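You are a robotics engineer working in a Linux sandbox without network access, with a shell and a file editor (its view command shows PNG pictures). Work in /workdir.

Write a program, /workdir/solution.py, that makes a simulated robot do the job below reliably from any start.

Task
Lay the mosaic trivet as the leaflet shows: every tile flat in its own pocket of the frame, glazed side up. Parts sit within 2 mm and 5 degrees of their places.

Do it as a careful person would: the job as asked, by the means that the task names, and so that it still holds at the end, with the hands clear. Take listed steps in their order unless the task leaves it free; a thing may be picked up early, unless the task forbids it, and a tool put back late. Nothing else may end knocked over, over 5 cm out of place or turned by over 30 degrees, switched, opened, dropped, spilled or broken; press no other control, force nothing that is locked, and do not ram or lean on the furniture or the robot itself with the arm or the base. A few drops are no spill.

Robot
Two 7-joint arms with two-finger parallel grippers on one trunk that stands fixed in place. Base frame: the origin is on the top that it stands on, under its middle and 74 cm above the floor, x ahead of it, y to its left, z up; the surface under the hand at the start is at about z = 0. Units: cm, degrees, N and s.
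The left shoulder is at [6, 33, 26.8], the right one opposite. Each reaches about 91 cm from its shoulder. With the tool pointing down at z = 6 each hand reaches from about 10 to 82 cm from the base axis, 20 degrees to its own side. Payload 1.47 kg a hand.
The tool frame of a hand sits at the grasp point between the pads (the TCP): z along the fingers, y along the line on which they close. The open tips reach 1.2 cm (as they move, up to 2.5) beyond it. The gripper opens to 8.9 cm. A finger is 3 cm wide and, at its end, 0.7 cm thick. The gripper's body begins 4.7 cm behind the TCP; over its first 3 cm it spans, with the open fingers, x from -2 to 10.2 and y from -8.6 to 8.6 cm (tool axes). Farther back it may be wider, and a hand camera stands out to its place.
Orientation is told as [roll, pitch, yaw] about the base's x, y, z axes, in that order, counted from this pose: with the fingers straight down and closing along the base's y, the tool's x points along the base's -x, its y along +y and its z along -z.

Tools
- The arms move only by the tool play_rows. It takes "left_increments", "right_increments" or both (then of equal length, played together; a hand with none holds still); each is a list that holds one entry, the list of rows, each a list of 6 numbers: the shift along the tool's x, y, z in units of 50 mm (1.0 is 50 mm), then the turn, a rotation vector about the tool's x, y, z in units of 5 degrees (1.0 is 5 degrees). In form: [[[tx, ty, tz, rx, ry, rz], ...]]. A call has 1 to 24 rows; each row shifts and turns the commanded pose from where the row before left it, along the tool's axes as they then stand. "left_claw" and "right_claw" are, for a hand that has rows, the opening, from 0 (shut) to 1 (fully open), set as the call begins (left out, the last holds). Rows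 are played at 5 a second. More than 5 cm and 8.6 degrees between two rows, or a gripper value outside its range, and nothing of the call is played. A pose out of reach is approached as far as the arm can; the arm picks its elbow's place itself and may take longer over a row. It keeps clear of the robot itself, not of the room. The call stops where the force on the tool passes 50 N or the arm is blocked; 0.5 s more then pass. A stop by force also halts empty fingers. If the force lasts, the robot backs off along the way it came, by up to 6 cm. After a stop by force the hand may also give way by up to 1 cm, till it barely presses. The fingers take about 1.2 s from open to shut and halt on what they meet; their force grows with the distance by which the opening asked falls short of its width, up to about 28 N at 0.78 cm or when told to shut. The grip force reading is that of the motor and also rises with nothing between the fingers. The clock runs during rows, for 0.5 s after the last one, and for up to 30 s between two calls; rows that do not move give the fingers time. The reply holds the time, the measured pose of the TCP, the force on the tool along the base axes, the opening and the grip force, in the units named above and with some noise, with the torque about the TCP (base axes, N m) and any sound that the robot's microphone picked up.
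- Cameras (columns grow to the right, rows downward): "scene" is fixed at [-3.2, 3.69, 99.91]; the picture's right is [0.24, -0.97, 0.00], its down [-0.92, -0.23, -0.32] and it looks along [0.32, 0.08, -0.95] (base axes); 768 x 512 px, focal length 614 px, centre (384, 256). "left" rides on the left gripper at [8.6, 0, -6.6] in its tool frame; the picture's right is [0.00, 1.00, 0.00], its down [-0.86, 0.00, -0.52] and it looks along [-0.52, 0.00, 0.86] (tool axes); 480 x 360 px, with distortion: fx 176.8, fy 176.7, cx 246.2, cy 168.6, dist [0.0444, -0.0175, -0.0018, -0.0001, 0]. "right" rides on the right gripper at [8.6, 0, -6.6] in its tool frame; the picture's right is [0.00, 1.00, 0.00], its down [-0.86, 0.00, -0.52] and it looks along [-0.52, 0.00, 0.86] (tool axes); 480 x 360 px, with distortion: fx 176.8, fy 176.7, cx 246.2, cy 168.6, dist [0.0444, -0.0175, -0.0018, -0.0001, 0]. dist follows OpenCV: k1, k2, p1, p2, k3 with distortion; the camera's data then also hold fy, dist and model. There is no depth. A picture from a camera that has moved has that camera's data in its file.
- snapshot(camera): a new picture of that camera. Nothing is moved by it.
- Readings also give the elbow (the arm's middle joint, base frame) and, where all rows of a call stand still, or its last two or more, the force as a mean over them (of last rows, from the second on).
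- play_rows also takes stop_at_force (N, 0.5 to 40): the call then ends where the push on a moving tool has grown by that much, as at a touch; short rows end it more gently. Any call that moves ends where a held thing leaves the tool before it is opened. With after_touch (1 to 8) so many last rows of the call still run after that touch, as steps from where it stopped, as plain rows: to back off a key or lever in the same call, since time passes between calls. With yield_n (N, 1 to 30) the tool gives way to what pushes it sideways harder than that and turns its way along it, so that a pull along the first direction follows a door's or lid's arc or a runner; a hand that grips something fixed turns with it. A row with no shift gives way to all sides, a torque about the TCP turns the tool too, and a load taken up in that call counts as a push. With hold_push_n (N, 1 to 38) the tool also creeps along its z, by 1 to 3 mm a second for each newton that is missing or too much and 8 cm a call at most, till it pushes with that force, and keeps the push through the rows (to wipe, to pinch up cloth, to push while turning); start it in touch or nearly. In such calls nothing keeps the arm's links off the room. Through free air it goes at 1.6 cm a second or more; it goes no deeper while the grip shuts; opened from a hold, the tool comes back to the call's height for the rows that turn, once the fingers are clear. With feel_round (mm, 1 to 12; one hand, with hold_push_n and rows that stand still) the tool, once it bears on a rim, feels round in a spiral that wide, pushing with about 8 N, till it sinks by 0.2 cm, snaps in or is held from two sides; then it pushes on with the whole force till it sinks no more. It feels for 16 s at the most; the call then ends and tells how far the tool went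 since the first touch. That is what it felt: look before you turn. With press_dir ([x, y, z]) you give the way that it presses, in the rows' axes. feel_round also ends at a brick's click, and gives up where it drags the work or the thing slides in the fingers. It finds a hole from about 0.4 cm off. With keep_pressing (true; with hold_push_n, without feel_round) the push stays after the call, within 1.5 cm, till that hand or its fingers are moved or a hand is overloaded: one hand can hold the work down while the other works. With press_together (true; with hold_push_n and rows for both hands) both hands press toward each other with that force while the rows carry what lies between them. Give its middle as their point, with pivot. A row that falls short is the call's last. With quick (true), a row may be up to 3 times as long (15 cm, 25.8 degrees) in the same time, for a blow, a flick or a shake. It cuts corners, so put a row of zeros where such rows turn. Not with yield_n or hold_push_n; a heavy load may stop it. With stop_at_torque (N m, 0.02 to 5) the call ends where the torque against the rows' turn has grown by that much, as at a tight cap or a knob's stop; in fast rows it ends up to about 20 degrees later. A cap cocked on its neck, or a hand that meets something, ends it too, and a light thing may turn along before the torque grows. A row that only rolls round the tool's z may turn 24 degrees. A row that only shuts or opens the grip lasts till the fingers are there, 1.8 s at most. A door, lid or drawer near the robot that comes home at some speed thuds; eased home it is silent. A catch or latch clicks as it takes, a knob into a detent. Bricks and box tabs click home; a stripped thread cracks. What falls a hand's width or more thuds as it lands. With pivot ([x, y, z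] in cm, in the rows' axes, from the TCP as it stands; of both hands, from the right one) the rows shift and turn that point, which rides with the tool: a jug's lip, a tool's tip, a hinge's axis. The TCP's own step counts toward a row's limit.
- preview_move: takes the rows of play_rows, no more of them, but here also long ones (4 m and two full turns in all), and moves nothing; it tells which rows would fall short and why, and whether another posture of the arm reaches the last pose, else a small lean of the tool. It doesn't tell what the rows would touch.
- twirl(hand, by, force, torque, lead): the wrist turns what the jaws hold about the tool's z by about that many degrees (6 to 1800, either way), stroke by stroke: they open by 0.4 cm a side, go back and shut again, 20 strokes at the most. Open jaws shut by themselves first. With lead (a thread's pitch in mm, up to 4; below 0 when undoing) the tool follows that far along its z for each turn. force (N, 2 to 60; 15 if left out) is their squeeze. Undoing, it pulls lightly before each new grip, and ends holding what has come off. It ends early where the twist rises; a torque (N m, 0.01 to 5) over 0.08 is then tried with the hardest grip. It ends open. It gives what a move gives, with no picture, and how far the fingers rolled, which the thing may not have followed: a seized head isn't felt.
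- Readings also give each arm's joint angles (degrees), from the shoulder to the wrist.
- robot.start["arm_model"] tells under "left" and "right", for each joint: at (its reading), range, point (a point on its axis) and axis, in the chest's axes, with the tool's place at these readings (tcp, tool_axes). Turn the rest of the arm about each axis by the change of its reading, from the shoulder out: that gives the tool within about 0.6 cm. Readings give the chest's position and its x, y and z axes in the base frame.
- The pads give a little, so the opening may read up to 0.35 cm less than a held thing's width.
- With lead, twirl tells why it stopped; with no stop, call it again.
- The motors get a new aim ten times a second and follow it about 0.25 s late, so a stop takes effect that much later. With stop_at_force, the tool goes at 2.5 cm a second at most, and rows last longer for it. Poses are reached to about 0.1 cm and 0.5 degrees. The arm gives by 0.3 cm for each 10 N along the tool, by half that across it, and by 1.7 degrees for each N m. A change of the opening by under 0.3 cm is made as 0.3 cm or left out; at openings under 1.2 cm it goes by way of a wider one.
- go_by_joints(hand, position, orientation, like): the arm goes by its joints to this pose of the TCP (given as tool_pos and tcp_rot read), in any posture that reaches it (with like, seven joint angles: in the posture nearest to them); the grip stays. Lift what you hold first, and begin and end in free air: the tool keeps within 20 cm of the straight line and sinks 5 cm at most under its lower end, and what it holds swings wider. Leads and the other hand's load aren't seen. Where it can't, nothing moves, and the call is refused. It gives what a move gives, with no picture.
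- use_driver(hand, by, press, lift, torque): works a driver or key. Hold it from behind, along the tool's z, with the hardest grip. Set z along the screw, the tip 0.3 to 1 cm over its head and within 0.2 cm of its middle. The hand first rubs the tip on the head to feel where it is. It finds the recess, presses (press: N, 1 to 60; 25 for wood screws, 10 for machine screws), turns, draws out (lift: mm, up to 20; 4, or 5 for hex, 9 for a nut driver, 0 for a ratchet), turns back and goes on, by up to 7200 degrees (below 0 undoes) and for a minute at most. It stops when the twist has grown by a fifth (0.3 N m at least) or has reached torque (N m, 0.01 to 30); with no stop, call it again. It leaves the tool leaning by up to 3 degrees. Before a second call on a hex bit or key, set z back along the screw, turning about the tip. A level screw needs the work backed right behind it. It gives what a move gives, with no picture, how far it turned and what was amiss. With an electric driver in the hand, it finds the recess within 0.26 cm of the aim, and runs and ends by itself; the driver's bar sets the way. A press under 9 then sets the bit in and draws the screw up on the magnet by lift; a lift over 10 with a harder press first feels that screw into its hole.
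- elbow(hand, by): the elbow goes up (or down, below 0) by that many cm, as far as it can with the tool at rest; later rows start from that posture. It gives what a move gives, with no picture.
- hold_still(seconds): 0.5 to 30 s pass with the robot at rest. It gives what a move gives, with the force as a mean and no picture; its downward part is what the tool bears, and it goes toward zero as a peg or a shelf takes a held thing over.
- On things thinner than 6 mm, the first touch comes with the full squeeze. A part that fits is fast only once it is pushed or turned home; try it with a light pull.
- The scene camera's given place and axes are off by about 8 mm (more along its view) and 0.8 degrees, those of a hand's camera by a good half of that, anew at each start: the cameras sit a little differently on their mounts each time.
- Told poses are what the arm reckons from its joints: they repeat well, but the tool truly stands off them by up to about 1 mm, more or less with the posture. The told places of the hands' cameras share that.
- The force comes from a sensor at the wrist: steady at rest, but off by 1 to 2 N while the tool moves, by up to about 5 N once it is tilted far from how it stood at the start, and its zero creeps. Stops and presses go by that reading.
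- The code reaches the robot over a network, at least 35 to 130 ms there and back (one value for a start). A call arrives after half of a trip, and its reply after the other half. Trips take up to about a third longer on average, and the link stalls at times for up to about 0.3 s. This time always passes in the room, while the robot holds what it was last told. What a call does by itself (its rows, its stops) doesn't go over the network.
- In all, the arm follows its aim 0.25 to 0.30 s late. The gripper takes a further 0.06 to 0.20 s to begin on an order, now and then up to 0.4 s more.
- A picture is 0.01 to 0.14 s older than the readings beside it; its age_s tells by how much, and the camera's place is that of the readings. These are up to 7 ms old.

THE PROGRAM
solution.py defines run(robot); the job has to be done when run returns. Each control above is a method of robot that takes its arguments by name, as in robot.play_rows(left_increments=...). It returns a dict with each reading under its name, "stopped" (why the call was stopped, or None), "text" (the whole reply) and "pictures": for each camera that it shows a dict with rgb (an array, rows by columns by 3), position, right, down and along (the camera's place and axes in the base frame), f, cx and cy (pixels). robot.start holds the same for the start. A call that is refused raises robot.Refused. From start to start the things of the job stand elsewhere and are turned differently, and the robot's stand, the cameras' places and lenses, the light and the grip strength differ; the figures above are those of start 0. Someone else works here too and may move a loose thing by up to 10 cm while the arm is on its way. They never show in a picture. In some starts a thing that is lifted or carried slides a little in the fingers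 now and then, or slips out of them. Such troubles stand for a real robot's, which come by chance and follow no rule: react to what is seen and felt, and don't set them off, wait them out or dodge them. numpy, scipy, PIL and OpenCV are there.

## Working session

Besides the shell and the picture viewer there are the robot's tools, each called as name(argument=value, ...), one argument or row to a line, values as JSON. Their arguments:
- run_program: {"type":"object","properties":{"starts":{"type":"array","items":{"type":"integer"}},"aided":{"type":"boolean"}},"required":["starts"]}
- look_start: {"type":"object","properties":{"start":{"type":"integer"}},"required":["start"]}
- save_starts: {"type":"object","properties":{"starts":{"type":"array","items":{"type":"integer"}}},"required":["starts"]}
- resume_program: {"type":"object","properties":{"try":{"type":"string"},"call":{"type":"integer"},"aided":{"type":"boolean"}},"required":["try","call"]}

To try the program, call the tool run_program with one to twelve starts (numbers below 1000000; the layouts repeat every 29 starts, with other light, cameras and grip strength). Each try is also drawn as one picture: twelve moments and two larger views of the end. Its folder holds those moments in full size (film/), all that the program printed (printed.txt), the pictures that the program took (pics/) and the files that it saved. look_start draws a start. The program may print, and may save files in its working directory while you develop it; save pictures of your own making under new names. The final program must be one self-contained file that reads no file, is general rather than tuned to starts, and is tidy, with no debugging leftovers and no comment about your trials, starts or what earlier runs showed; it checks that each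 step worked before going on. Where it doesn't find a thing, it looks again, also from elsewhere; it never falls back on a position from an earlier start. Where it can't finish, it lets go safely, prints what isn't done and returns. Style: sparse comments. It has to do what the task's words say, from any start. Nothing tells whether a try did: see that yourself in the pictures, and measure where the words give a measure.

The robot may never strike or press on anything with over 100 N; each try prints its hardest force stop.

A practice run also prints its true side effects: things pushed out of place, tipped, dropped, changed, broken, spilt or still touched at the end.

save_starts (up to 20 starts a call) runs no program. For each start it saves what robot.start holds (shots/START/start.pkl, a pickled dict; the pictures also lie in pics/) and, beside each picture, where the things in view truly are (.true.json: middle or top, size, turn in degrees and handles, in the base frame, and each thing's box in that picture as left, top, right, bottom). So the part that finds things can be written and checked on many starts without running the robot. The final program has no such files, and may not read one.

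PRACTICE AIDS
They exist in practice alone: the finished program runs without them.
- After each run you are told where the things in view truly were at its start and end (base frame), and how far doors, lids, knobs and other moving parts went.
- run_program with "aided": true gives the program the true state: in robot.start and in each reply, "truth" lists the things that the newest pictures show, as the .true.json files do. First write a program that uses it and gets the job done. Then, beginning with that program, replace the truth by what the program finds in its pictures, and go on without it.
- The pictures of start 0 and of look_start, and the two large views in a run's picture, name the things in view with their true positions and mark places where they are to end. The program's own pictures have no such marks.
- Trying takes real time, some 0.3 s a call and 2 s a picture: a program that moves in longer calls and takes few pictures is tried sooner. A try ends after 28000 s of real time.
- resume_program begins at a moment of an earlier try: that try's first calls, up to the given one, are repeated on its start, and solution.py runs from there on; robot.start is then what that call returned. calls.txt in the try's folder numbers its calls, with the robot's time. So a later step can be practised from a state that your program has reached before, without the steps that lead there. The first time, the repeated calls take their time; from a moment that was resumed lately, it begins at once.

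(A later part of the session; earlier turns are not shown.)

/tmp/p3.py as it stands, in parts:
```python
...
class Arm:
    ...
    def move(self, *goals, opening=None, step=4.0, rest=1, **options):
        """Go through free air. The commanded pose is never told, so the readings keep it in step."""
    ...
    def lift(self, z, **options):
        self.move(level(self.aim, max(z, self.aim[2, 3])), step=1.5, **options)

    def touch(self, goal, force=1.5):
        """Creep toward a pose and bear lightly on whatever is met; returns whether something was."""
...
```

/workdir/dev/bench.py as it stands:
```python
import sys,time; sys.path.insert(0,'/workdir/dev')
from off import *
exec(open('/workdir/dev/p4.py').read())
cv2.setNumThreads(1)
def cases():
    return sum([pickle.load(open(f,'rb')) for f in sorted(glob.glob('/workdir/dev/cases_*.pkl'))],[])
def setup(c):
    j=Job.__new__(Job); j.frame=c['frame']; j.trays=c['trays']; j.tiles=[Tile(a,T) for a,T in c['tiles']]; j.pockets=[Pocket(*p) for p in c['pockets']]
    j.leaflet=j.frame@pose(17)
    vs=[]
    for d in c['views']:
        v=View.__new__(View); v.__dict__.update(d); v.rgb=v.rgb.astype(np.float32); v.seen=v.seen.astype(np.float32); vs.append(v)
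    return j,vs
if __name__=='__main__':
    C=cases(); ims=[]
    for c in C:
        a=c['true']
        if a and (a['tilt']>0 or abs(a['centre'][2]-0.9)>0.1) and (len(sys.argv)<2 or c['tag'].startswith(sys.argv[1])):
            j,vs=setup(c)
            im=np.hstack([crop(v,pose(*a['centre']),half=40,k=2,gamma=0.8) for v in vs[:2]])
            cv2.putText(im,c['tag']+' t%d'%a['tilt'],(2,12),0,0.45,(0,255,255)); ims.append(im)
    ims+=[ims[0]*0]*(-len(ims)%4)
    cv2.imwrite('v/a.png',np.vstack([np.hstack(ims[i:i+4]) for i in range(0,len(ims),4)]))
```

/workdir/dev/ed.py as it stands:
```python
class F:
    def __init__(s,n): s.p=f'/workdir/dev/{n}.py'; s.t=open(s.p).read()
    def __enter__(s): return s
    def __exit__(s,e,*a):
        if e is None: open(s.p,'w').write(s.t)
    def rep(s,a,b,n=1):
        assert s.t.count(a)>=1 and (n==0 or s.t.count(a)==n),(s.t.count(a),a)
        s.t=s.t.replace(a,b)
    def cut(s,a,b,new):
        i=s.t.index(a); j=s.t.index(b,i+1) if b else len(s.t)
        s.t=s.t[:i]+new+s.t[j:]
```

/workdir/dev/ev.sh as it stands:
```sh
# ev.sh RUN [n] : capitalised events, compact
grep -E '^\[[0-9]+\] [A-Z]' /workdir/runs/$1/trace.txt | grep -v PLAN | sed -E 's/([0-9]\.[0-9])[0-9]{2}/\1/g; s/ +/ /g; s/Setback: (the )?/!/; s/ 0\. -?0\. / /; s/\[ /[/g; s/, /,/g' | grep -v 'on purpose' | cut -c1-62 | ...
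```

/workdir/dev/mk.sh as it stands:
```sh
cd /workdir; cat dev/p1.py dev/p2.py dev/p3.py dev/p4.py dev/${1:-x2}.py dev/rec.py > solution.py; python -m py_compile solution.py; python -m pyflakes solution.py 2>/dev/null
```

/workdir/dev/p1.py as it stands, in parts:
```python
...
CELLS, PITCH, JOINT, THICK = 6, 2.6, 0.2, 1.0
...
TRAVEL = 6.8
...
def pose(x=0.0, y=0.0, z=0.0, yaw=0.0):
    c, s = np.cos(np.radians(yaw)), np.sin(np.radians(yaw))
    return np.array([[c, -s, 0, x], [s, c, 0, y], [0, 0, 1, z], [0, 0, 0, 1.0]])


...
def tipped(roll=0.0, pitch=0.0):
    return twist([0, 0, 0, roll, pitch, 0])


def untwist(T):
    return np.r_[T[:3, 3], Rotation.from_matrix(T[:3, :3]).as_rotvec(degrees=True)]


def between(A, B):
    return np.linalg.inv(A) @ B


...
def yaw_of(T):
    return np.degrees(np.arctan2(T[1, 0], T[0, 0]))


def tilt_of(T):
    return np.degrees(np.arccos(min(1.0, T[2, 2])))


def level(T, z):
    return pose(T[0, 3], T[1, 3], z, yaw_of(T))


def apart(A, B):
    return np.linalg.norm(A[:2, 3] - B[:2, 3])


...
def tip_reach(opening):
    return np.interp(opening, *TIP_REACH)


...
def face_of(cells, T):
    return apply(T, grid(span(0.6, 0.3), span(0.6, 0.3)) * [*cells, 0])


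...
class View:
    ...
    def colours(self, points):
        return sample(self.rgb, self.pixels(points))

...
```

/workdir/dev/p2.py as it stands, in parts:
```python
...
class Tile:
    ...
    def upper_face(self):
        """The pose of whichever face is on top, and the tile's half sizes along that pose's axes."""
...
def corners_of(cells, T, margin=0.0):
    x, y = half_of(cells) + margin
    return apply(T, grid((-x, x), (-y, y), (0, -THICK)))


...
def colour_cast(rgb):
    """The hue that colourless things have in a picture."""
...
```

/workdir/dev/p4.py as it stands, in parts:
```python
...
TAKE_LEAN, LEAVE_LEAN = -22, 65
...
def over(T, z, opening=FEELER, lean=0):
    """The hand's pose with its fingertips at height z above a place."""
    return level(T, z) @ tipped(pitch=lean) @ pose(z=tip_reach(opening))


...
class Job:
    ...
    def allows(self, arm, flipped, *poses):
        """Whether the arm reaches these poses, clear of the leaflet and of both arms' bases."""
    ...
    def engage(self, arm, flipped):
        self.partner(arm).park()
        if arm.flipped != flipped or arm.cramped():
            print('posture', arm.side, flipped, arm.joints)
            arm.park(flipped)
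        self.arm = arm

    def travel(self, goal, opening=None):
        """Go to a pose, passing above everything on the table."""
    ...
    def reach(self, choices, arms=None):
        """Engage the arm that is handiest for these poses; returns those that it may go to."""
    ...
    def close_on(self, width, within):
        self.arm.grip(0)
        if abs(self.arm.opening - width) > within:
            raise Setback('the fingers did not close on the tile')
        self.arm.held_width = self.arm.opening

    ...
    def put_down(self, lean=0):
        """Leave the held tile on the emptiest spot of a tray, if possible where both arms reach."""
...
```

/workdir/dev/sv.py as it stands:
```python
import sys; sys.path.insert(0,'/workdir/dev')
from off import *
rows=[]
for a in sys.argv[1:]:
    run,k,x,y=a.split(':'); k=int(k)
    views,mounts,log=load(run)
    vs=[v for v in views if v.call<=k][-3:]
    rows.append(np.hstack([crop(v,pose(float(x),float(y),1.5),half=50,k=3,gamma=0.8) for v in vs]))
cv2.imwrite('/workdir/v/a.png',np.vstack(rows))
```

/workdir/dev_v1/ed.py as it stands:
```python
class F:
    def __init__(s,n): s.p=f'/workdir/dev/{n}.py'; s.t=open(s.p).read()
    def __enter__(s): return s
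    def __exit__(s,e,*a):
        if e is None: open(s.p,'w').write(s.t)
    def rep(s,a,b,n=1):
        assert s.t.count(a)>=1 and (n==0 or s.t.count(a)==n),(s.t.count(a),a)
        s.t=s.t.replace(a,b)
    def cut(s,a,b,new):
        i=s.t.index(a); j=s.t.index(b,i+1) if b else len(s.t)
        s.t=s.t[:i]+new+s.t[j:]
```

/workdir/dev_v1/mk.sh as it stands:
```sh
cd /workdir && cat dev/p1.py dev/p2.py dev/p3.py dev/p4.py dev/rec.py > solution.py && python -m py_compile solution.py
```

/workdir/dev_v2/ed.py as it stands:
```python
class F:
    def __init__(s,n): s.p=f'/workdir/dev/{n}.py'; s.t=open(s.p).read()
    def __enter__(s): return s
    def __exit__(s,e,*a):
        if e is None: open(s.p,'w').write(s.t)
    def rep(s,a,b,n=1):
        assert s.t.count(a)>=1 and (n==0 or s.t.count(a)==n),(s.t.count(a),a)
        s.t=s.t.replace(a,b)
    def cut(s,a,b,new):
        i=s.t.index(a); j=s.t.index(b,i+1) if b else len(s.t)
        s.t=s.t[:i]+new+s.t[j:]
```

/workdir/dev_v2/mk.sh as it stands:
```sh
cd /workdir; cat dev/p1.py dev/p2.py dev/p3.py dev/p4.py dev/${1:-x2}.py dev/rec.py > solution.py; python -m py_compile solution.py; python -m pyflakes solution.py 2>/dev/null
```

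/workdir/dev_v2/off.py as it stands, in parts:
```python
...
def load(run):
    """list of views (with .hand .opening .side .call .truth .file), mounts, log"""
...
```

```bash
cd /workdir && for s in 2 3 12 21; do echo "== $s"; grep -vE 'survey|fit|calib|frame|mount' runs/023_start$s/trace.txt | cut -c1-130; done; cat dev/calls.py
```

```text
== 2
[2] posture left True [60.9, -21.8, -22.5, 123.3, -8.4, 77.0, -138.3]
[30] posture right False [28.3, -32.3, -62.4, 115.7, -28.6, 81.7, -129.1]
[55] TILE (1, 1) black [29.87  38.388]
[55] RELOCATE [29.87  38.388  1.15 ] 0 22 2.4
[60] posture left False [-100.5, 17.0, 98.4, 147.4, 152.2, -38.4, 21.1]
[62] Setback: it found no way there; nothing moved
[72]   down [ 30.979 -12.63    1.43 ] 2.6
[80] TILE (2, 1) white [37.6  38.28]
[80] RELOCATE [37.6  38.28  1.15] 6 22 5.0
[87] posture left False [-74.9, 41.9, 85.1, 135.4, 125.9, -54.9, 53.4]
[89] Setback: it found no way there; nothing moved
[98]   down [37.848 37.92   1.425] 2.8
[108] TILE (2, 2) white [38.024  2.43 ]
[108] RELOCATE [38.024  2.43   1.15 ] 9 22 5.0
[116]   lean [36.292 -1.263  0.     0.     0.    90.   ] [67.8, 58.9, -8.1, 68.1, -21.6, 111.7, 153.1]
[118]   down [36.33  -1.165  2.976] 3.6
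[128] STRAY (2, 2) 4 [36.299 -0.623  2.829] 90 0.52
[128] SLIDE [36.292 -1.263  0.   ] [23.5  0.   0. ]
[129] Setback: the right arm fell short
== 3
[2] posture left True [61.2, -24.2, -23.4, 125.0, -9.6, 77.6, -138.2]
[28] posture right False [36.6, -42.1, -64.2, 114.7, -37.1, 87.5, -130.3]
[51] TILE (1, 1) grey [35.426  1.642]
[51] RELOCATE [35.426  1.642  1.15 ] -13 22 2.4
[55] Setback: the fingers did not close on the tile
== 12
[2] posture left True [27.8, 6.9, 11.2, 88.8, -1.3, 84.4, -141.0]
[25] posture left False [21.7, 24.9, 27.6, 102.1, 166.2, -56.4, 62.7]
[32] posture right False [-73.0, -12.3, 20.7, 117.2, 4.5, 74.3, 149.6]
[59] TILE (1, 1) black [34.791 23.429]
[59] RELOCATE [34.791 23.429  1.15 ] 6 22 2.4
[65] posture right False [-98.4, -42.3, 156.3, 85.1, 18.8, 56.4, -133.2]
[68] Setback: it found no way there; nothing moved
[69] posture right False [-146.1, 38.4, 115.8, 115.1, -33.8, 85.1, -101.1]
== 21
[2] posture left True [3.9, 19.7, 33.9, 86.6, -11.1, 77.1, -141.1]
[25] posture left False [10.5, 19.4, 32.4, 110.6, 167.1, -53.5, 57.1]
[32] posture right False [39.8, -45.8, -64.6, 113.9, -40.2, 90.1, -137.7]
[57] TILE (1, 1) grey [ 43.303 -14.567]
[57] RELOCATE [ 43.303 -14.567   1.15 ] 12 22 2.4
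[66]   lean [ 42.79  -17.793   0.      0.      0.     90.   ] [-21.1, 77.6, 67.8, 126.4, -1.0, -12.2, -86.0]
[69]   down [ 42.749 -17.87    1.752] 3.5
[81] STRAY (1, 1) 3 [ 42.741 -17.407   1.542] 91 0.67
[81] RELOCATE [ 42.759 -17.897   2.15 ] 90 0 2.4
[89]   lean [ 42.79  -17.793   0.      0.      0.     90.   ] [24.5, 42.9, 28.3, 101.0, -49.6, 105.3, 163.9]
[93]   down [ 42.798 -17.876   1.764] 0.1
[101] STRAY (1, 1) 3 [ 42.774 -17.462   0.358] 180 0.77
[101] BACK
[101] RELOCATE [ 42.776 -17.462   1.108] 1 22 2.4
[101] posture right True [-4.2, -5.3, 22.4, 141.8, 2.9, 43.2, -83.9]
[107] Setback: the fingers did not close on the tile
import pickle,sys
s,log=pickle.load(open(f'/workdir/runs/{sys.argv[1]}/log.pkl','rb'))
log=[l for l in log if isinstance(l[1],dict)]
for k in range(int(sys.argv[2]),min(len(log),int(sys.argv[3]))+1):
    n,kw,r=log[k-1]
    side='left' if 'left' in str(kw) else 'right'
    if not isinstance(r,dict): print(k,n,'REFUSED',r); continue
    if n=='snapshot': print(k,n); continue
    print(k,n[:4],len(kw.get(side+'_increments',[[]])[0]),*[f'{a[-5:]}={round(b,2) if isinstance(b,float) else b}' for a,b in kw.items() if 'incr' not in a and a!='after_touch'],'T' if 'a touch' in r['text'] else '',(r['stopped'] or '')[:70],*[r.get(side+x) for x in ('_tool_pos','_tcp_rot','_wrist_force','_opening','_finger_force')+(('_joint angles',) if len(sys.argv)>4 else ())],*[(a,b) for a,b in r.items() if 'sound' in a or 'heard' in a])
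```

```bash
cd /workdir && python dev/calls.py 023_start3 52 57; python dev/calls.py 023_start21 104 109; python dev/calls.py 023_start21 59 62;  python dev/calls.py 023_start2 60 63 q;  python dev/calls.py 023_start2 88 89 q; python dev/calls.py 023_start12 60 71 q; python dev/calls.py 023_start2 129 130
```

```text
52 play 17 _claw=0.37   [34.33, 1.81, 6.76] [-0.2, -21.9, -12.8] [0.3, -0.3, -0.5] 3.28 0.1
53 play 6 force=5   [34.5, 1.87, 4.49] [-0.1, -21.8, -12.9] [0.4, -0.2, -0.4] 3.28 0.1
54 play 23 force=2 T  [34.46, 1.87, 3.26] [-0.1, -21.8, -12.9] [0.2, 0.1, 2.2] 3.28 0.1
55 play 5 _claw=0.0   [34.45, 1.87, 3.22] [0.1, -22.0, -12.6] [0.0, -1.2, 1.7] 0.0 22.2
56 play 5 _claw=0.06   [34.45, 1.95, 3.25] [0.2, -21.9, -12.6] [0.2, 0.5, 3.4] 0.08 0.1
57 play 5  stopped in row 2 (left hand): the held thing left the tool; the comman [34.37, 1.96, 5.62] [0.2, -12.5, -12.6] [0.0, 0.1, -0.5] 0.48 0.0
104 play 17 _claw=0.37   [41.92, -17.57, 6.65] [0.0, -21.8, 1.0] [-0.4, -0.1, 0.0] 3.31 0.0
105 play 6 force=5   [41.92, -17.54, 4.43] [0.0, -21.8, 1.0] [-0.2, 0.1, -0.1] 3.31 0.0
106 play 23 force=2 T  [41.85, -17.56, 3.25] [0.0, -21.8, 1.0] [-0.6, -0.5, 2.7] 3.31 0.0
107 play 5 _claw=0.0   [41.87, -17.55, 3.22] [0.0, -21.8, 1.0] [0.0, 0.0, 1.2] 0.0 21.8
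108 play 5 _claw=0.06   [41.87, -17.55, 3.22] [0.0, -21.8, 1.0] [-0.4, -0.2, 2.9] 0.0 0.0
109 play 5  stopped in row 2 (right hand): the held thing left the tool; the comma [41.84, -17.59, 5.67] [-0.2, -12.2, 1.2] [0.2, 0.0, -0.1] 0.39 0.1
59 play 24 _claw=0.37   [41.81, -11.64, 7.49] [0.0, -20.7, 29.1] [0.1, 0.9, -0.3] 3.31 0.0
60 play 5 _claw=0.37   [42.43, -14.78, 6.71] [0.2, -22.1, 12.2] [0.4, 0.5, 0.0] 3.31 0.0
61 play 6 force=5   [42.47, -14.71, 4.43] [0.2, -22.1, 12.2] [0.4, 0.4, 0.1] 3.31 0.0
62 play 23 force=2 T  [42.46, -14.76, 3.25] [0.1, -22.1, 12.3] [0.1, 0.7, 2.5] 3.31 0.1
60 play 5   [28.85, 38.34, 7.79] [0.1, -0.1, 0.4] [-0.3, -0.4, -0.5] 2.35 28.2 [-100.5, 17.0, 98.4, 147.4, 152.2, -38.4, 21.1]
61 play 22   [33.04, 65.12, 30.01] [0.2, 0.1, 50.0] [-0.4, -0.4, -0.2] 2.35 27.9 [-90.4, 29.7, 63.7, 82.0, 153.3, -84.6, 22.8]
62 go_by_joints REFUSED it found no way there; nothing moved
63 play 2   [33.04, 65.13, 30.02] [0.2, 0.1, 50.0] [-0.1, -0.3, -0.4] 2.35 28.2 [-90.4, 29.7, 63.7, 82.0, 153.3, -84.6, 22.8]
88 play 18   [33.01, 65.16, 30.06] [0.1, -0.1, 49.9] [0.0, -0.6, -0.4] 4.96 25.4 [-96.6, 38.2, 80.3, 83.8, 142.3, -88.8, 31.9]
89 go_by_joints REFUSED it found no way there; nothing moved
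60 play 15 _claw=0.37   [33.9, 23.34, 6.68] [-0.4, -22.1, 6.1] [-0.2, 0.1, 0.0] 3.28 0.0 [-70.7, -48.9, 131.1, 98.5, 22.9, 38.1, -128.5]
61 elbo 0 hand=right by=10   [33.92, 23.29, 6.77] [-0.4, -22.1, 6.1] [-0.1, -0.2, 0.1] 3.28 0.1 [-92.4, -37.7, 157.6, 99.3, -11.2, 36.2, -106.8]
62 play 6 force=5   [33.84, 23.37, 4.46] [0.2, -22.0, 5.8] [-0.3, 0.0, 0.1] 3.28 0.0 [-90.8, -40.7, 155.7, 99.7, -7.9, 33.0, -107.9]
63 play 23 force=2 T  [33.85, 23.34, 3.39] [0.2, -22.0, 5.9] [-0.2, -0.4, 2.4] 3.32 0.5 [-90.8, -42.0, 155.7, 99.7, -7.6, 31.8, -107.8]
64 play 5 _claw=0.0   [33.85, 23.36, 3.43] [0.2, -22.0, 5.9] [-0.2, -0.7, 3.6] 2.35 28.0 [-90.9, -42.0, 155.8, 99.7, -7.6, 31.8, -107.8]
65 play 5   [33.81, 23.28, 7.78] [0.0, -0.1, 6.2] [0.1, 0.1, -0.2] 2.35 27.5 [-98.4, -42.3, 156.3, 85.1, 18.8, 56.4, -133.2]
66 play 24   [45.03, -45.2, 29.87] [0.1, -0.1, -67.5] [0.0, 0.0, -0.2] 2.35 28.2 [-125.3, 31.0, 122.1, 118.3, -26.3, 80.3, -106.9]
67 play 7   [32.89, -65.14, 29.88] [0.2, -0.1, -100.1] [0.1, 0.1, -0.4] 2.35 28.0 [-146.6, 38.6, 116.4, 115.6, -34.2, 84.7, -100.8]
68 go_by_joints REFUSED it found no way there; nothing moved
69 play 2   [32.9, -65.16, 29.88] [0.0, 0.4, -100.0] [-0.2, 0.0, -0.2] 2.35 27.5 [-146.1, 38.4, 115.8, 115.1, -33.8, 85.1, -101.1]
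70 play 6   [32.99, -65.18, 29.98] [-0.2, -0.3, -100.0] [0.0, 0.1, -0.1] 2.35 28.4 [-146.1, 38.1, 116.1, 115.1, -34.1, 85.1, -100.8]
71 go_by_joints REFUSED it found no way there; nothing moved
129 play 5 _claw=0.03   [36.81, -1.02, 7.8] [0.5, -0.6, -0.1] [3.5, -1.8, 16.7] 0.0 3.8
130 play 2  stopped in row 2 (right hand): the held thing left the tool; the comma [36.23, -1.27, 7.84] [-0.6, 0.6, -0.2] [-0.2, -0.6, 0.1] 0.23 0.1
```

```bash
cd /workdir && ls runs/023_start3/film runs/023_start21/film | tr '\n' ' '; tail -7 runs/023_start3/calls.txt | cut -c1-90; tail -8 runs/023_start21/calls.txt | cut -c1-90; python - <<'E'
import pickle
for run,ks,xy in (('023_start3',range(51,58),(35.5,1.5)),('023_start21',range(101,110),(42.8,-17.5))):
    s,log=pickle.load(open(f'runs/{run}/log.pkl','rb')); log=[l for l in log if isinstance(l[1],dict)]
    for k in ks:
        r=log[k-1][2]; t=r.get('truth'); t=t['things'] if isinstance(t,dict) else t or []
        print(k,[a['centre'] for a in t if a['name'].startswith('small') and abs(a['centre'][0]-xy[0])<6 and abs(a['centre'][1]-xy[1])<6], [l for l in r['text'].split('\n') if 'sound' in l or 'heard' in l])
E
```

```text
runs/023_start21/film: 00_0s.png 01_22s.png 02_44s.png 03_60s.png 04_86s.png 05_104s.png 06_126s.png 07_156s.png 08_191s.png 09_223s.png 10_264s.png 11_313s.png  runs/023_start3/film: 00_0s.png 01_15s.png 02_23s.png 03_37s.png 04_50s.png 05_63s.png 06_72s.png 07_84s.png 08_96s.png 09_108s.png 10_116s.png 11_128s.png 51 110.4 s snapshot
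52 115.9 s play_rows
53 117.6 s play_rows
54 122.9 s play_rows
55 125.7 s play_rows
56 127.3 s play_rows
57 128.1 s play_rows
102 288.7 s play_rows
103 295.7 s go_by_joints
104 300.9 s play_rows
105 302.7 s play_rows
106 307.8 s play_rows
107 310.4 s play_rows
108 312.0 s play_rows
109 313.1 s play_rows
51 [[35.5, 1.5, 0.9]] []
52 [[30.4, -3.0, 0.9]] []
53 [[30.4, -3.0, 0.9]] []
54 [[30.4, -3.0, 0.9]] []
55 [[30.5, -3.0, 0.9]] []
56 [[30.5, -3.0, 0.9]] []
57 [[30.5, -3.0, 0.9]] []
101 [[42.8, -17.5, 0.9]] []
102 [[42.8, -17.5, 0.9]] []
103 [[42.8, -17.5, 0.9]] []
104 [[37.8, -19.1, 0.9]] []
105 [[37.8, -19.1, 0.9]] []
106 [[37.8, -19.1, 0.9]] []
107 [[37.8, -19.1, 0.9]] []
108 [[37.8, -19.1, 0.9]] []
109 [[37.8, -19.1, 0.9]] []
```

```bash
cd /workdir && python - <<'E'
import sys; sys.path.insert(0,'dev')
from ed import F
with F('p4') as f:
    f.rep("""        self.engage(arm, arm.flipped and not lean)
""","")
    f.rep("def reach(self, choices, arms=None):","def reach(self, choices, arms=None, postures=(True, False)):")
    f.rep("""        arms = arms or [arm for arm in self.arms if arm.calibrated] or self.arms
        allowed = {way: [H for H in choices if self.allows(*way, H)] for way in product(arms, (True, False))}
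""","""        arms = arms or self.ready_arms() or self.arms
        allowed = {way: [H for H in choices if self.allows(*way, H)] for way in product(arms, postures)}
""")
    f.rep("""    def partner(self, arm):""","""    def ready_arms(self):
        return [arm for arm in self.arms if arm.calibrated]

    def partner(self, arm):""")
    f.rep("min((arm for arm in self.arms if arm.calibrated), key","min(self.ready_arms(), key")
    f.rep("""        arms = [arm for arm in self.arms if arm.calibrated]
""","")
    f.rep("product(arms, (True, False), (9.5","product(self.ready_arms(), (True, False), (9.5")
    f.cut("        spot = next((H for H in sorted(spots, key=merit","        for _ in range(8):",'''        spot = next((H for H in sorted(spots, key=merit, reverse=True)
                     if self.allows(arm, arm.flipped, over(H, THICK, lean=lean))), arm.aim)
        with suppress(FellShort):
            self.travel(over(spot, height))
            arm.move(over(spot, height, lean=lean))
            print('  lean', lean, untwist(spot), arm.joints)
''')
    f.rep("apart(H, self.stray.pose) / 100","apart(H, arm.hand) / 100")
    f.rep("        self.stray.pose = spot\n","        self.stray.pose = arm.hand @ pose(z=-tip_reach(arm.opening))\n")
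    f.rep("""        with suppress(FellShort):
            arm.lift(TRAVEL if""","""        with suppress(FellShort, Stopped):
            arm.lift(TRAVEL if""")
    f.rep("max(0.35, 0.55 - 0.04 * self.setbacks)","max(0.35, 0.5 - 0.03 * self.setbacks)")
    f.rep("(spot, hand's pose, width)","(fingertips' pose, width, hold)")
    f.cut("                lean = TAKE_LEAN * (","    # ---- the whole",'''                grasps.append((cost, level(H, max(floors[0] - 0.2, edge - 1.2, H[2, 3] - 0.6)), width, hold))
        return [grasp[1:] for grasp in sorted(grasps, key=lambda grasp: grasp[0])]

    def relocate(self, tile):
        """Take a tile to a tray; if it is upended, the hand leans so as to roll it by a quarter turn."""
        grasps, tilt = self.grasps(tile), tilt_of(tile.pose)
        ways = list(product(self.ready_arms(), (True, False)))
        tips, width, hold = next((grasp for grasp in grasps if any(
            self.allows(*way, grasp[0] @ pose(z=tip_reach(grasp[1]))) for way in ways)), grasps[0])
        H = over(tips, tips[2, 3], width, TAKE_LEAN * (tilt > 160 and hold > 0.65))
        rolls = (55 < tilt and tilt_of(tipped(pitch=LEAVE_LEAN) @ between(H, tile.pose)) < min(105, tilt - 30)
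                 and any(self.allows(arm, False, H) for arm in self.ready_arms()))
        H = H if rolls else over(tips, tips[2, 3], width)
        print('RELOCATE', tips[:3, 3], round(yaw_of(H)), round(tilt_of(H)), width, rolls)
        self.tried.append(tips)
        self.doubted.append(tips[:2, 3])
        self.reach([H], postures=(False,) if rolls else (True, False))
        self.travel(pose(z=corners_of(tile.cells, tile.pose)[:, 2].max() + 0.9 - tips[2, 3]) @ H, width + 0.9)
        self.arm.touch(H, 2)
        self.close_on(width, 0.5)
        self.doubted = []
        self.arm.lift(TRAVEL + 2 * tile.upper_face()[1][2])
        self.put_down(LEAVE_LEAN * rolls)

''')
with F('x4') as f:
    f.rep("""                arm.move(H)
""","""                lean = 0 if arm.flipped or abs(H[0, 0]) > 0.6 or H[0, 3] > job.frame[0, 3] + 4 else rng.choice([0, 50, 65])
                H = pose(z=1.0 * bool(lean)) @ H @ tipped(pitch=lean)
                arm.move(H)
""")
    f.rep("print('DROP', H[:2, 3].round(1))","print('DROP', H[:2, 3].round(1), lean)")
E
bash dev/mk.sh x5
```

```text
(no output)
```

run_program(
  starts=[2,12,18,28],
  aided=true,
)

```text
start 2: the program ran to its end; ended at 1129 s after 344 calls; force stops 0; side effects: none; picture: runs/024_start2/film.png
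truly, at the start (base frame, cm): trivet frame middle [31.0, 20.0, 1.1], turned -90.0 degrees; large black tile middle [39.8, 55.8, 0.9], turned -93.0 degrees; large white tile middle [38.0, 2.4, 0.9], turned -83.0 degrees; large grey tile middle [22.3, 38.3, 0.9], turned -88.0 degrees; large black tile middle [23.4, -13.8, 0.9], turned 10.0 degrees; oblong white tile middle [37.7, 38.3, 0.9], turned -84.0 degrees; oblong black tile middle [38.8, -11.4, 0.9], turned 19.0 degrees; oblong white tile middle [28.8, 44.5, 0.9], turned -124.0 degrees; oblong black tile middle [28.3, -3.2, 0.9], turned 2.0 degrees; oblong white tile middle [22.3, 53.7, 0.9], turned -94.0 degrees; oblong grey tile middle [22.7, 1.6, 0.9], turned -4.0 degrees; small grey tile middle [35.0, 48.7, 0.9], turned 152.0 degrees; small grey tile middle [35.8, -16.3, 0.9], turned 59.0 degrees; small white tile middle [32.6, 56.5, 0.9], turned 94.0 degrees; small grey tile middle [30.3, 2.0, 0.9], turned -94.0 degrees; small black tile middle [30.0, 38.3, 0.9], turned -86.0 degrees
truly, at the end (base frame, cm): trivet frame middle [31.0, 20.0, 1.1], turned -90.0 degrees; large black tile middle [39.8, 55.8, 0.9], turned -93.0 degrees; large white tile middle [36.5, -2.2, 0.9], turned -90.0 degrees; large grey tile middle [22.3, 38.3, 0.9], turned -88.0 degrees; large black tile middle [23.6, -13.8, 0.9], turned 9.0 degrees; oblong white tile middle [37.7, 38.3, 0.9], turned -84.0 degrees; oblong black tile middle [38.7, -9.7, 0.9], turned -2.0 degrees; oblong white tile middle [28.8, 44.5, 0.9], turned -124.0 degrees; oblong black tile middle [28.5, -3.3, 0.9], turned 1.0 degrees; oblong white tile middle [22.3, 53.7, 0.9], turned -94.0 degrees; oblong grey tile middle [22.9, 1.6, 0.9], turned -4.0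 degrees; small grey tile middle [35.0, 48.7, 0.9], turned 152.0 degrees; small grey tile middle [35.9, -16.3, 0.9], turned 59.0 degrees; small white tile middle [32.6, 56.5, 0.9], turned 94.0 degrees; small grey tile middle [30.6, 1.9, 0.9], turned -94.0 degrees; small black tile middle [30.9, -12.5, 0.9], turned -90.0 degrees
[344] The end

start 12: the program ran to its end; ended at 1131 s after 339 calls; force stops 0; side effects: none; picture: runs/024_start12/film.png
truly, at the start (base frame, cm): trivet frame middle [36.0, 5.0, 1.1], turned -90.0 degrees; large black tile middle [41.7, 37.2, 0.9], turned 50.0 degrees; large white tile middle [42.7, -13.3, 0.9], turned -86.0 degrees; large grey tile middle [27.3, 23.3, 0.9], turned -88.0 degrees; large black tile middle [27.3, -28.7, 0.9], turned 7.0 degrees; oblong white tile middle [42.7, 23.3, 0.9], turned -84.0 degrees; oblong black tile middle [44.3, -27.8, 0.9], turned 50.0 degrees; oblong white tile middle [35.0, 31.0, 0.9], turned -3.0 degrees; oblong black tile middle [37.6, -28.6, 0.9], turned -175.0 degrees; oblong white tile middle [29.7, 40.2, 0.9], turned -59.0 degrees; oblong grey tile middle [27.3, -13.3, 0.9], turned -7.0 degrees; small grey tile middle [42.7, 31.0, 0.9], turned -83.0 degrees; small grey tile middle [43.3, -19.8, 0.9], turned 102.0 degrees; small white tile middle [35.0, 38.7, 0.9], turned -5.0 degrees; small grey tile middle [35.0, -13.3, 0.9], turned -97.0 degrees; small black tile middle [35.0, 23.3, 0.9], turned -86.0 degrees
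truly, at the end (base frame, cm): trivet frame middle [36.0, 5.0, 1.1], turned -90.0 degrees; large black tile middle [41.7, 37.2, 0.9], turned 50.0 degrees; large white tile middle [43.1, -13.4, 0.9], turned -86.0 degrees; large grey tile middle [27.3, 23.3, 0.9], turned -88.0 degrees; large black tile middle [27.1, -27.0, 0.9], turned 0.0 degrees; oblong white tile middle [42.7, 23.3, 0.9], turned -84.0 degrees; oblong black tile middle [44.7, -27.9, 0.9], turned 50.0 degrees; oblong white tile middle [35.0, 31.0, 0.9], turned -3.0 degrees; oblong black tile middle [38.0, -28.7, 0.9], turned -175.0 degrees; oblong white tile middle [29.7, 40.2, 0.9], turned -59.0 degrees; oblong grey tile middle [30.1, -19.5, 0.9], turned 0.0 degrees; small grey tile middle [42.7, 31.0, 0.9], turned -83.0 degrees; small grey tile middle [43.7, -19.9, 0.9], turned 102.0 degrees; small white tile middle [35.0, 38.7, 0.9], turned -5.0 degrees; small grey tile middle [35.4, -13.4, 0.9], turned -96.0 degrees; small black tile middle [35.7, 22.4, 0.9], turned -90.0 degrees
[339] The end

start 18: the program ran to its end; ended at 1043 s after 311 calls; force stops 0; side effects: none; picture: runs/024_start18/film.png
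truly, at the start (base frame, cm): trivet frame middle [31.0, 10.0, 1.1], turned -90.0 degrees; large black tile middle [37.7, 43.7, 0.9], turned -4.0 degrees; large white tile middle [37.7, -8.3, 0.9], turned -86.0 degrees; large grey tile middle [22.3, 28.3, 0.9], turned -88.0 degrees; large black tile middle [23.1, -25.3, 0.9], turned 5.0 degrees; oblong white tile middle [37.7, 28.3, 0.9], turned -84.0 degrees; oblong black tile middle [37.4, -26.9, 0.9], turned -10.0 degrees; oblong white tile middle [32.0, 35.0, 0.9], turned 25.0 degrees; oblong black tile middle [30.0, -16.0, 0.9], turned -96.0 degrees; oblong white tile middle [22.3, 43.7, 0.9], turned -94.0 degrees; oblong grey tile middle [22.3, -8.3, 0.9], turned -7.0 degrees; small grey tile middle [37.7, 36.0, 0.9], turned -83.0 degrees; small grey tile middle [40.6, -15.5, 0.9], turned 111.0 degrees; small white tile middle [29.7, 46.5, 0.9], turned -180.0 degrees; small grey tile middle [30.0, -8.3, 0.9], turned -97.0 degrees; small black tile middle [30.0, 28.3, 0.9], turned -86.0 degrees
truly, at the end (base frame, cm): trivet frame middle [31.0, 10.0, 1.1], turned -90.0 degrees; large black tile middle [38.0, 44.2, 0.9], turned 0.0 degrees; large white tile middle [37.7, -8.3, 0.9], turned -86.0 degrees; large grey tile middle [22.3, 28.3, 0.9], turned -88.0 degrees; large black tile middle [23.1, -25.4, 0.9], turned 5.0 degrees; oblong white tile middle [37.7, 28.3, 0.9], turned -84.0 degrees; oblong black tile middle [37.4, -26.9, 0.9], turned -10.0 degrees; oblong white tile middle [32.0, 35.0, 0.9], turned 25.0 degrees; oblong black tile middle [30.0, -16.0, 0.9], turned -96.0 degrees; oblong white tile middle [22.3, 43.7, 0.9], turned -94.0 degrees; oblong grey tile middle [23.8, -10.7, 0.9],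 turned -1.0 degrees; small grey tile middle [37.7, 36.0, 0.9], turned -83.0 degrees; small grey tile middle [40.6, -15.5, 0.9], turned 111.0 degrees; small white tile middle [29.7, 46.5, 0.9], turned -180.0 degrees; small grey tile middle [30.0, -8.3, 0.9], turned -96.0 degrees; small black tile middle [30.0, 28.3, 0.9], turned -86.0 degrees
[311] The end

start 28: the program ran to its end; ended at 1242 s after 364 calls; force stops 0; side effects: none; picture: runs/024_start28/film.png
truly, at the start (base frame, cm): trivet frame middle [38.0, 9.8, 1.1], turned -95.0 degrees; large black tile middle [42.7, 43.7, 0.9], turned -4.0 degrees; large white tile middle [43.7, -10.9, 0.9], turned -92.0 degrees; large grey tile middle [27.3, 28.3, 0.9], turned -88.0 degrees; large black tile middle [26.6, -24.4, 0.9], turned 0.0 degrees; oblong white tile middle [42.7, 28.3, 0.9], turned -84.0 degrees; oblong black tile middle [41.2, -23.8, 0.9], turned -72.0 degrees; oblong white tile middle [33.7, 39.0, 0.9], turned -112.0 degrees; oblong black tile middle [44.5, -17.6, 0.9], turned -147.0 degrees; oblong white tile middle [27.3, 43.7, 0.9], turned -94.0 degrees; oblong grey tile middle [28.4, -9.1, 0.9], turned -13.0 degrees; small grey tile middle [44.9, 35.7, 0.9], turned 32.0 degrees; small grey tile middle [39.2, -18.0, 0.9], turned 91.0 degrees; small white tile middle [34.2, 45.6, 0.9], turned -125.0 degrees; small grey tile middle [36.0, -10.0, 0.9], turned -103.0 degrees; small black tile middle [35.0, 28.3, 0.9], turned -86.0 degrees
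truly, at the end (base frame, cm): trivet frame middle [38.0, 9.8, 1.1], turned -95.0 degrees; large black tile middle [42.7, 43.8, 0.9], turned -4.0 degrees; large white tile middle [43.2, -10.6, 0.9], turned -180.0 degrees; large grey tile middle [27.3, 28.4, 0.9], turned -88.0 degrees; large black tile middle [26.9, -24.3, 0.9], turned 0.0 degrees; oblong white tile middle [42.7, 28.4, 0.9], turned -84.0 degrees; oblong black tile middle [32.2, -17.8, 0.9], turned 89.0 degrees; oblong white tile middle [33.7, 39.1, 0.9], turned -112.0 degrees; oblong black tile middle [44.8, -17.7, 0.9], turned -148.0 degrees; oblong white tile middle [27.3, 43.8, 0.9], turned -94.0 degrees; oblong grey tile middle [28.8, -9.0, 0.9], turned -14.0 degrees; small grey tile middle [44.9, 35.8, 0.9], turned 32.0 degrees; small grey tile middle [39.5, -18.0, 0.9], turned 91.0 degrees; small white tile middle [34.2, 45.7, 0.9], turned -126.0 degrees; small grey tile middle [36.4, -10.0, 0.9], turned -103.0 degrees; small black tile middle [35.0, 28.4, 0.9], turned -86.0 degrees
[364] The end
```

```bash
cd /workdir && for s in 2 12 18 28; do echo "== $s"; bash dev/ev.sh 024_start$s; done
```

```text
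== 2
[55] TILE (1,1) black [29.8 38.4];[55] RELOCATE [29.8 38.4 0.55 ] 6 0 2.4 False;[80] STRAY (1,1) 4 [30.9 -12.6 1.4] 2 0.84;[80] RELOCATE [30.9 -12.6 0.5] 0 22 2.4 True;[101] STRAY (1,1) 4 [30.8 -12.28 1.6] 89 0.65;[101] RELOCATE [30.8 -12.7 1.6] 91 0 2.4 True;[123] STRAY (1,1) 4 [30.96 -12.6 0.3] 180 0.81;[123] BACK;[123] RELOCATE [30.5 -12.5 0.55 ] -3 22 2.4 True;[144] STRAY (1,1) 4 [30.91 -13.3 1.5] 90 0.65;[144] RELOCATE [30.9 -13.2 1.5] 95 0 2.4 True;[166] STRAY (1,1) 4 [30.8 -12.3 1.4] 2 0.85;[172] TILE (2,1) black [38.6 -11.1];[172] RELOCATE [38.6 -11.1 0.55 ] 21 22 2.4 True;[196] STRAY (2,1) 3 [45.5 -4. 1.2] 36 -0.03;[196] RELOCATE [38.75 -11.2 4.3] 90 0 2.4 True;[214] STRAY (2,1) 3 [38.7 -11.2 0.39 ] 180 0.79;[214] BACK;[214] RELOCATE [38.9 -11.2 0.5] 0 22 5.0 True;[233] STRAY (2,1) 3 [38.6 -10.67 1.4] 92 0.52;[233] RELOCATE [38.6 -10.19 1.4] 90 0 5.0 True;[252] STRAY (2,1) 3 [38.6 -9.7 1.3] 3 0.68;[260] TILE (2,2) white [38.2 2.4];[260] RELOCATE [38.2 2.4 0.55 ] 9 22 5.0 True;[280] STRAY (2,2) 4 [36.5 -0.8 2.8] 90 0.55;[280] RELOCATE [36.5 -1.3 4.0] 90 0 5.0 True;[302] STRAY (2,2) 4 [36.6 -2.1 0.3] 180 0.81;[302] BACK;[302] RELOCATE [36.6 -2.1 0.4] 0 22 5.0 True;[322] STRAY (2,2) 4 [36.5 -1.6 2.8] 90 0.57;[322] RELOCATE [36.5 -0.9 4.0] 89 0 5.0 True;[344] STRAY (2,2) 4 [36.5 -2.2 1.3] 0 1.0;[344] The end;
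== 12
[59] TILE (1,1) black [34.7 23.3];[59] RELOCATE [34.7 23.3 0.55 ] 0 22 2.4 True;[92] STRAY (1,1) 4 [35.6 22.3 1.5] 91 0.61;[92] RELOCATE [35.6 22.8 1.5] -89 0 2.4 True;[113] STRAY (1,1) 4 [35.7 22.4 0.35 ] 180 0.79;[113] BACK;[113] RELOCATE [35.7 22.4 0.5 ] 0 22 2.4 True;[134] STRAY (1,1) 4 [35.66 23.4 1.5] 92 0.66;[134] RELOCATE [35.6 23.2 1.5] -90 0 2.4 True;[156] STRAY (1,1) 4 [35.7 22.41 1.36 ] 2 0.83;[164] TILE (2,1) grey [27.2 -13.2];[164] RELOCATE [27.2 -13.2 0.55 ] -6 22 2.4 True;[185] STRAY (2,1) 3 [36.0 -13.5 2.3] 26 -0.2;[185] RELOCATE [30.02 -18.9 3.8] 90 0 2.4 True;[206] STRAY (2,1) 3 [29.9 -19.1 0.3] 180 1.01;[206] BACK;[206] RELOCATE [29.9 -19.1 0.5] -1 22 5.0 True;[225] STRAY (2,1) 3 [30.0 -20.2 1.5] 88 0.66;[225] RELOCATE [30.0 -19.7 1.5] 90 0 5.0 True;[245] STRAY (2,1) 3 [30.0 -19.5 1.3] 5 0.84;[252] TILE (2,2) black [27.5 -28.5];[252] RELOCATE [27.5 -28.5 0.55 ] 6 0 5.0 False;[277] STRAY (2,2) 3 [27.6 -27.1 1.4] 1 0.89;[277] RELOCATE [27.67 -27.1 0.5] 0 0 5.0 False;[299] STRAY (2,2) 3 [27.3 -27.12 1.3] 2 0.9;[299] RELOCATE [27.1 -27.11 0.5] 0 0 5.0 False;[319] STRAY (2,2) 3 [27.6 -27.0 1.3] 1 0.91;[319] BACK;[319] RELOCATE [28.0 -27.0 0.4] 0 0 5.0 False;[339] STRAY (2,2) 3 [27.0 -27.0 1.3] 2 0.88;[339] The end;
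== 18
[63] TILE (1,1) grey [34.4 -18.59 ];[63] RELOCATE [34.4 -18.59 0.55 ] -24 22 2.4 True;[82] STRAY (1,1) 3 [30.7 -22.62 1.6] 90 0.66;[82] RELOCATE [30.7 -23.1 1.6] 89 0 2.4 True;[102] STRAY (1,1) 3 [30.9 -22.6 1.4] 1 0.76;[102] RELOCATE [30.8 -22.6 0.5] 0 22 2.4 True;[125] STRAY (1,1) 3 [30.6 -23.7 1.6] 88 0.65;[125] BACK;[125] RELOCATE [30.72 -23.4 1.6] 89 0 2.4 True;[145] STRAY (1,1) 3 [30.9 -22.7 1.48 ] 1 0.95;[153] TILE (2,1) grey [22.3 -8.3];[153] RELOCATE [22.3 -8.3 0.55 ] -6 22 2.4 True;[170] STRAY (2,1) 3 [16.4 -11.3 2.3] 90 0.12;[170] RELOCATE [23.81 -12.3 3.9] 90 0 2.4 True;[189] STRAY (2,1) 3 [23.7 -11.6 0.36 ] 180 0.77;[189] BACK;[189] RELOCATE [23.78 -11.6 0.51 ] 0 22 5.0 True;[208] STRAY (2,1) 3 [23.9 -11.5 1.4] 90 0.67;[208] RELOCATE [23.91 -11.0 1.4] 90 0 5.0 True;[226] STRAY (2,1) 3 [23.8 -10.6 1.2] 1 0.85;[232] TILE (2,2) black [37.61 43.8];[232] RELOCATE [37.61 43.8 0.55 ] -6 0 5.0 False;[254] STRAY (2,2) 3 [38.0 44.2 1.2] 1 0.78;[254] RELOCATE [38.0 44.2 0.4] 0 0 5.0 False;[273] STRAY (2,2) 3 [38.0 44.2 1.2] 1 0.79;[273] RELOCATE [37.6 44.2 0.4] 0 0 5.0 False;[292] STRAY (2,2) 3 [38.3 44.1 1.2] 2 0.76;[292] BACK;[292] RELOCATE [38.3 44.17 0.4] 0 0 5.0 False;[311] STRAY (2,2) 3 [37.9 44.2 1.2] 0 0.78;[311] The end;
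== 28
[57] TILE (1,1) black [27.3 35.9];[57] RELOCATE [27.3 35.9 0.55 ] -6 0 2.4 False;[80] STRAY (1,1) 3 [26.71 35.9 1.4] 4 0.78;[80] RELOCATE [26.7 35.9 0.5] 90 0 2.4 False;[104] STRAY (1,1) 3 [26.7 35.85 1.3] 5 0.79;[104] RELOCATE [26.7 35.8 0.5] 0 0 2.4 False;[124] STRAY (1,1) 3 [26.7 35.9 1.3] 3 0.8;[124] BACK;[124] RELOCATE [26.3 35.9 0.5] 0 0 2.4 False;[147] STRAY (1,1) 3 [27.1 35.8 1.35 ] 6 0.79;[154] TILE (2,1) black [41.0 -23.8];[154] RELOCATE [41.0 -23.8 0.55 ] 17 22 5.0 True;[178] STRAY (2,1) 3 [32.1 -16.8 1.5] 90 0.59;[178] RELOCATE [32.15 -16.3 1.5] -89 0 5.0 True;[201] STRAY (2,1) 3 [32.1 -16.1 1.3] 2 0.79;[201] RELOCATE [32.1 -16.1 0.4] -2 22 2.4 True;[219] STRAY (2,1) 3 [27.3 -22.9 2.4] 5 0.12;[219] BACK;[219] RELOCATE [32.12 -17.5 4.0] -90 0 2.4 True;[240] STRAY (2,1) 3 [32.2 -17.7 1.3] 3 0.86;[246] TILE (2,2) white [43.8 -10.7];[246] RELOCATE [43.8 -10.7 0.55 ] -1 22 5.0 True;[268] STRAY (2,2) 3 [43.1 -9.5 2.8] 90 0.53;[268] RELOCATE [43.1 -10.0 4.1] 89 0 5.0 True;[288] STRAY (2,2) 3 [43.2 -11.0 0.3] 180 0.77;[288] BACK;[288] RELOCATE [43.2 -11.0 0.5] 0 22 5.0 True;[306] STRAY (2,2) 3 [43.1 -10.6 2.9] 88 0.49;[306] RELOCATE [43.2 -11.1 3.9] -90 0 5.0 True;[326] STRAY (2,2) 3 [43.2 -10.5 0.3] 180 0.79;[326] RELOCATE [43.2 -10.5 0.5] -1 22 5.0 True;[344] STRAY (2,2) 3 [43.1 -10.7 2.69 ] 87 0.47;[344] RELOCATE [43.2 -10.7 3.96 ] -90 0 5.0 True;[364] STRAY (2,2) 3 [43.1 -10.6 0.3] 180 0.8;[364] The end;
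```

```bash
cd /workdir && python dev/sv.py 024_start28:306:43.1:-10.6 024_start28:178:32.1:-16.5 024_start18:82:30.7:-23 024_start2:233:38.6:-10.4 && python dev/cases.py 024 | cut -c1-300
```

```text
47 [90, 180, 90, 0, 90, 180, 90, 0, 0, 0, 0, 0, None, None, 90, 180, 90, 0, 0, 0, 0, 0, 0, 90, 180, 90, 0, 90, 180, 90, 0, 90, 180, 90, 0, None, None, 90, 0, 90, 0, 90, 180, 90, 180, 90, 180]
```

View /workdir/v/a.png

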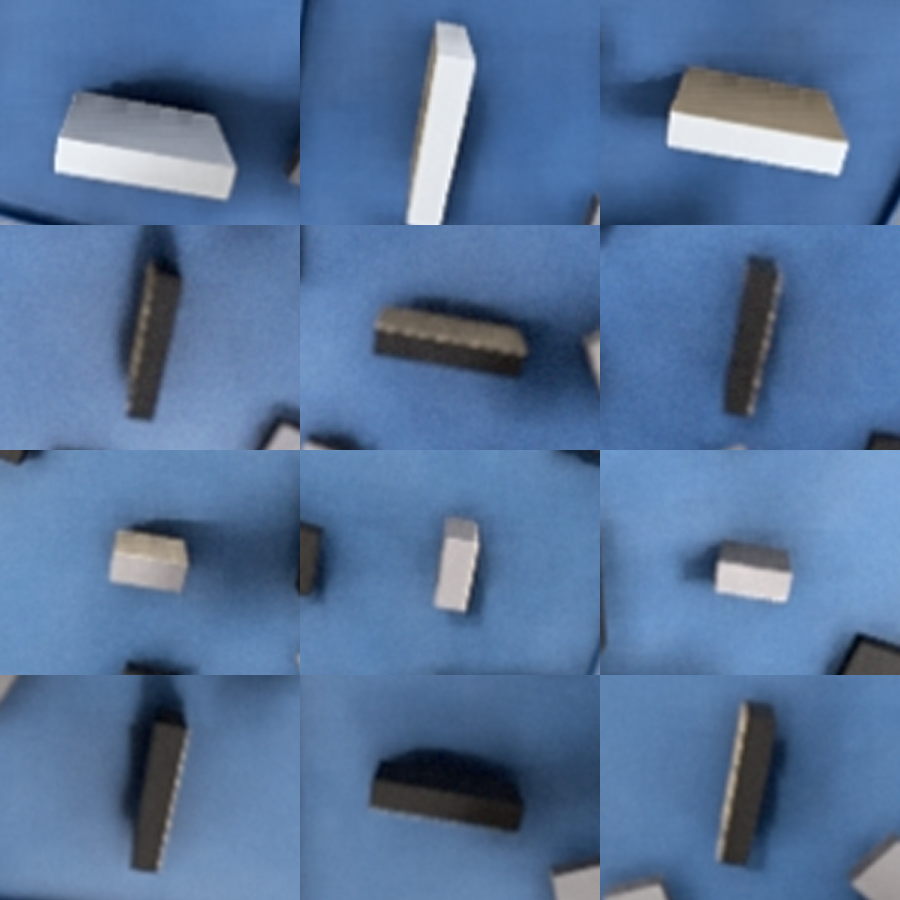

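```bash
cd /workdir/dev && python - <<'E'
from bench import *
import re
for c in cases():
    a=c['true']
    if c['tag'].startswith('24') and a and a['tilt'] in (0,180):
        j,vs=setup(c); T=pose(*a['centre'])@pose(z=.5)
        col=np.array([np.median(v.colours(face_of((1,1),T)),0) for v in vs]); k=np.array([colour_cast(v.rgb) for v in vs])
        body=np.median(vs[0].rgb[335:355,200:290].reshape(-1,3),0)
        w=lambda c: np.log(c[...,0]/c[...,2]).round(2)
        print(c['tag'],a['name'].split()[1],a['tilt'],col[0].round(),w(col).mean().round(2),'cast',w(k),'body',body,w(body))
E
```

```text
24/12:113 black 180 [254. 248. 223.] 0.14 cast [-0.14 -0.13 -0.13 -0.13] body [138. 139. 134.] 0.03
24/12:156 black 0 [40. 40. 42.] -0.05 cast [-0.14 -0.13 -0.14 -0.13] body [116. 115. 110.] 0.05
24/12:206 grey 180 [227. 213. 181.] 0.23 cast [-0.14 -0.14 -0.14] body [169. 179. 193.] -0.13
24/12:245 grey 0 [136. 138. 148.] -0.08 cast [-0.14 -0.14 -0.14] body [156. 165. 178.] -0.13
24/12:277 black 0 [35. 36. 36.] -0.04 cast [-0.14 -0.14 -0.14] body [147. 164. 165.] -0.12
24/12:299 black 0 [35. 35. 37.] -0.05 cast [-0.14 -0.14 -0.14] body [38. 39. 37.] 0.03
24/12:319 black 0 [36. 36. 38.] -0.04 cast [-0.14 -0.14 -0.14] body [37. 38. 36.] 0.03
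24/12:339 black 0 [36. 37. 38.] -0.04 cast [-0.14 -0.14 -0.14] body [42. 43. 41.] 0.02
24/18:189 grey 180 [230. 217. 180.] 0.25 cast [-0.02 -0.04 -0.02] body [169. 168. 165.] 0.02
24/18:226 grey 0 [160. 157. 158.] 0.01 cast [-0.02 -0.04 -0.02] body [170. 169. 166.] 0.02
24/18:254 black 0 [52. 50. 48.] 0.09 cast [-0.01 -0.01 -0.01] body [201. 199. 187.] 0.07
24/18:273 black 0 [49. 48. 46.] 0.09 cast [-0.01 -0.01 -0.01] body [195. 192. 181.] 0.07
24/18:292 black 0 [51. 50. 48.] 0.09 cast [-0.01 -0.01 -0.01] body [187. 185. 174.] 0.07
24/18:311 black 0 [51. 48. 46.] 0.1 cast [-0.01 -0.01 -0.01] body [192.  190.  178.5] 0.07
24/2:80 black 0 [39. 38. 35.] 0.1 cast [-0.02 -0.03 -0.02 -0.03] body [113. 171. 127.] -0.12
24/2:123 black 180 [215. 199. 165.] 0.26 cast [-0.02 -0.03 -0.02 -0.03] body [110. 170. 126.] -0.14
24/2:166 black 0 [46. 44. 41.] 0.09 cast [-0.02 -0.03 -0.02 -0.03] body [128. 195. 145.] -0.12
24/2:214 black 180 [226. 205. 168.] 0.27 cast [-0.01 -0.   -0.01] body [125. 123. 123.] 0.02
24/2:252 black 0 [39. 37. 35.] 0.12 cast [-0.01 -0.   -0.01] body [119. 117. 117.] 0.02
24/2:302 white 180 [223. 207. 171.] 0.27 cast [-0.01 -0.02 -0.02 -0.02] body [118. 177. 134.] -0.13
24/2:344 white 0 [251. 246. 238.] 0.06 cast [-0.01 -0.02 -0.02 -0.02] body [131. 188. 146.] -0.11
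24/28:201 black 0 [32. 32. 33.] -0.05 cast [-0.13 -0.13 -0.14] body [143. 149. 160.] -0.11
24/28:240 black 0 [32. 32. 33.] -0.05 cast [-0.13 -0.13 -0.14] body [141. 148. 159.] -0.12
24/28:288 white 180 [201. 194. 174.] 0.15 cast [-0.12 -0.14 -0.14] body [148. 153. 161.] -0.08
24/28:326 white 180 [211. 205. 183.] 0.15 cast [-0.12 -0.14 -0.14] body [156. 162. 170.] -0.09
24/28:364 white 180 [201. 194. 173.] 0.15 cast [-0.12 -0.14 -0.14] body [150. 155. 164.] -0.09
```

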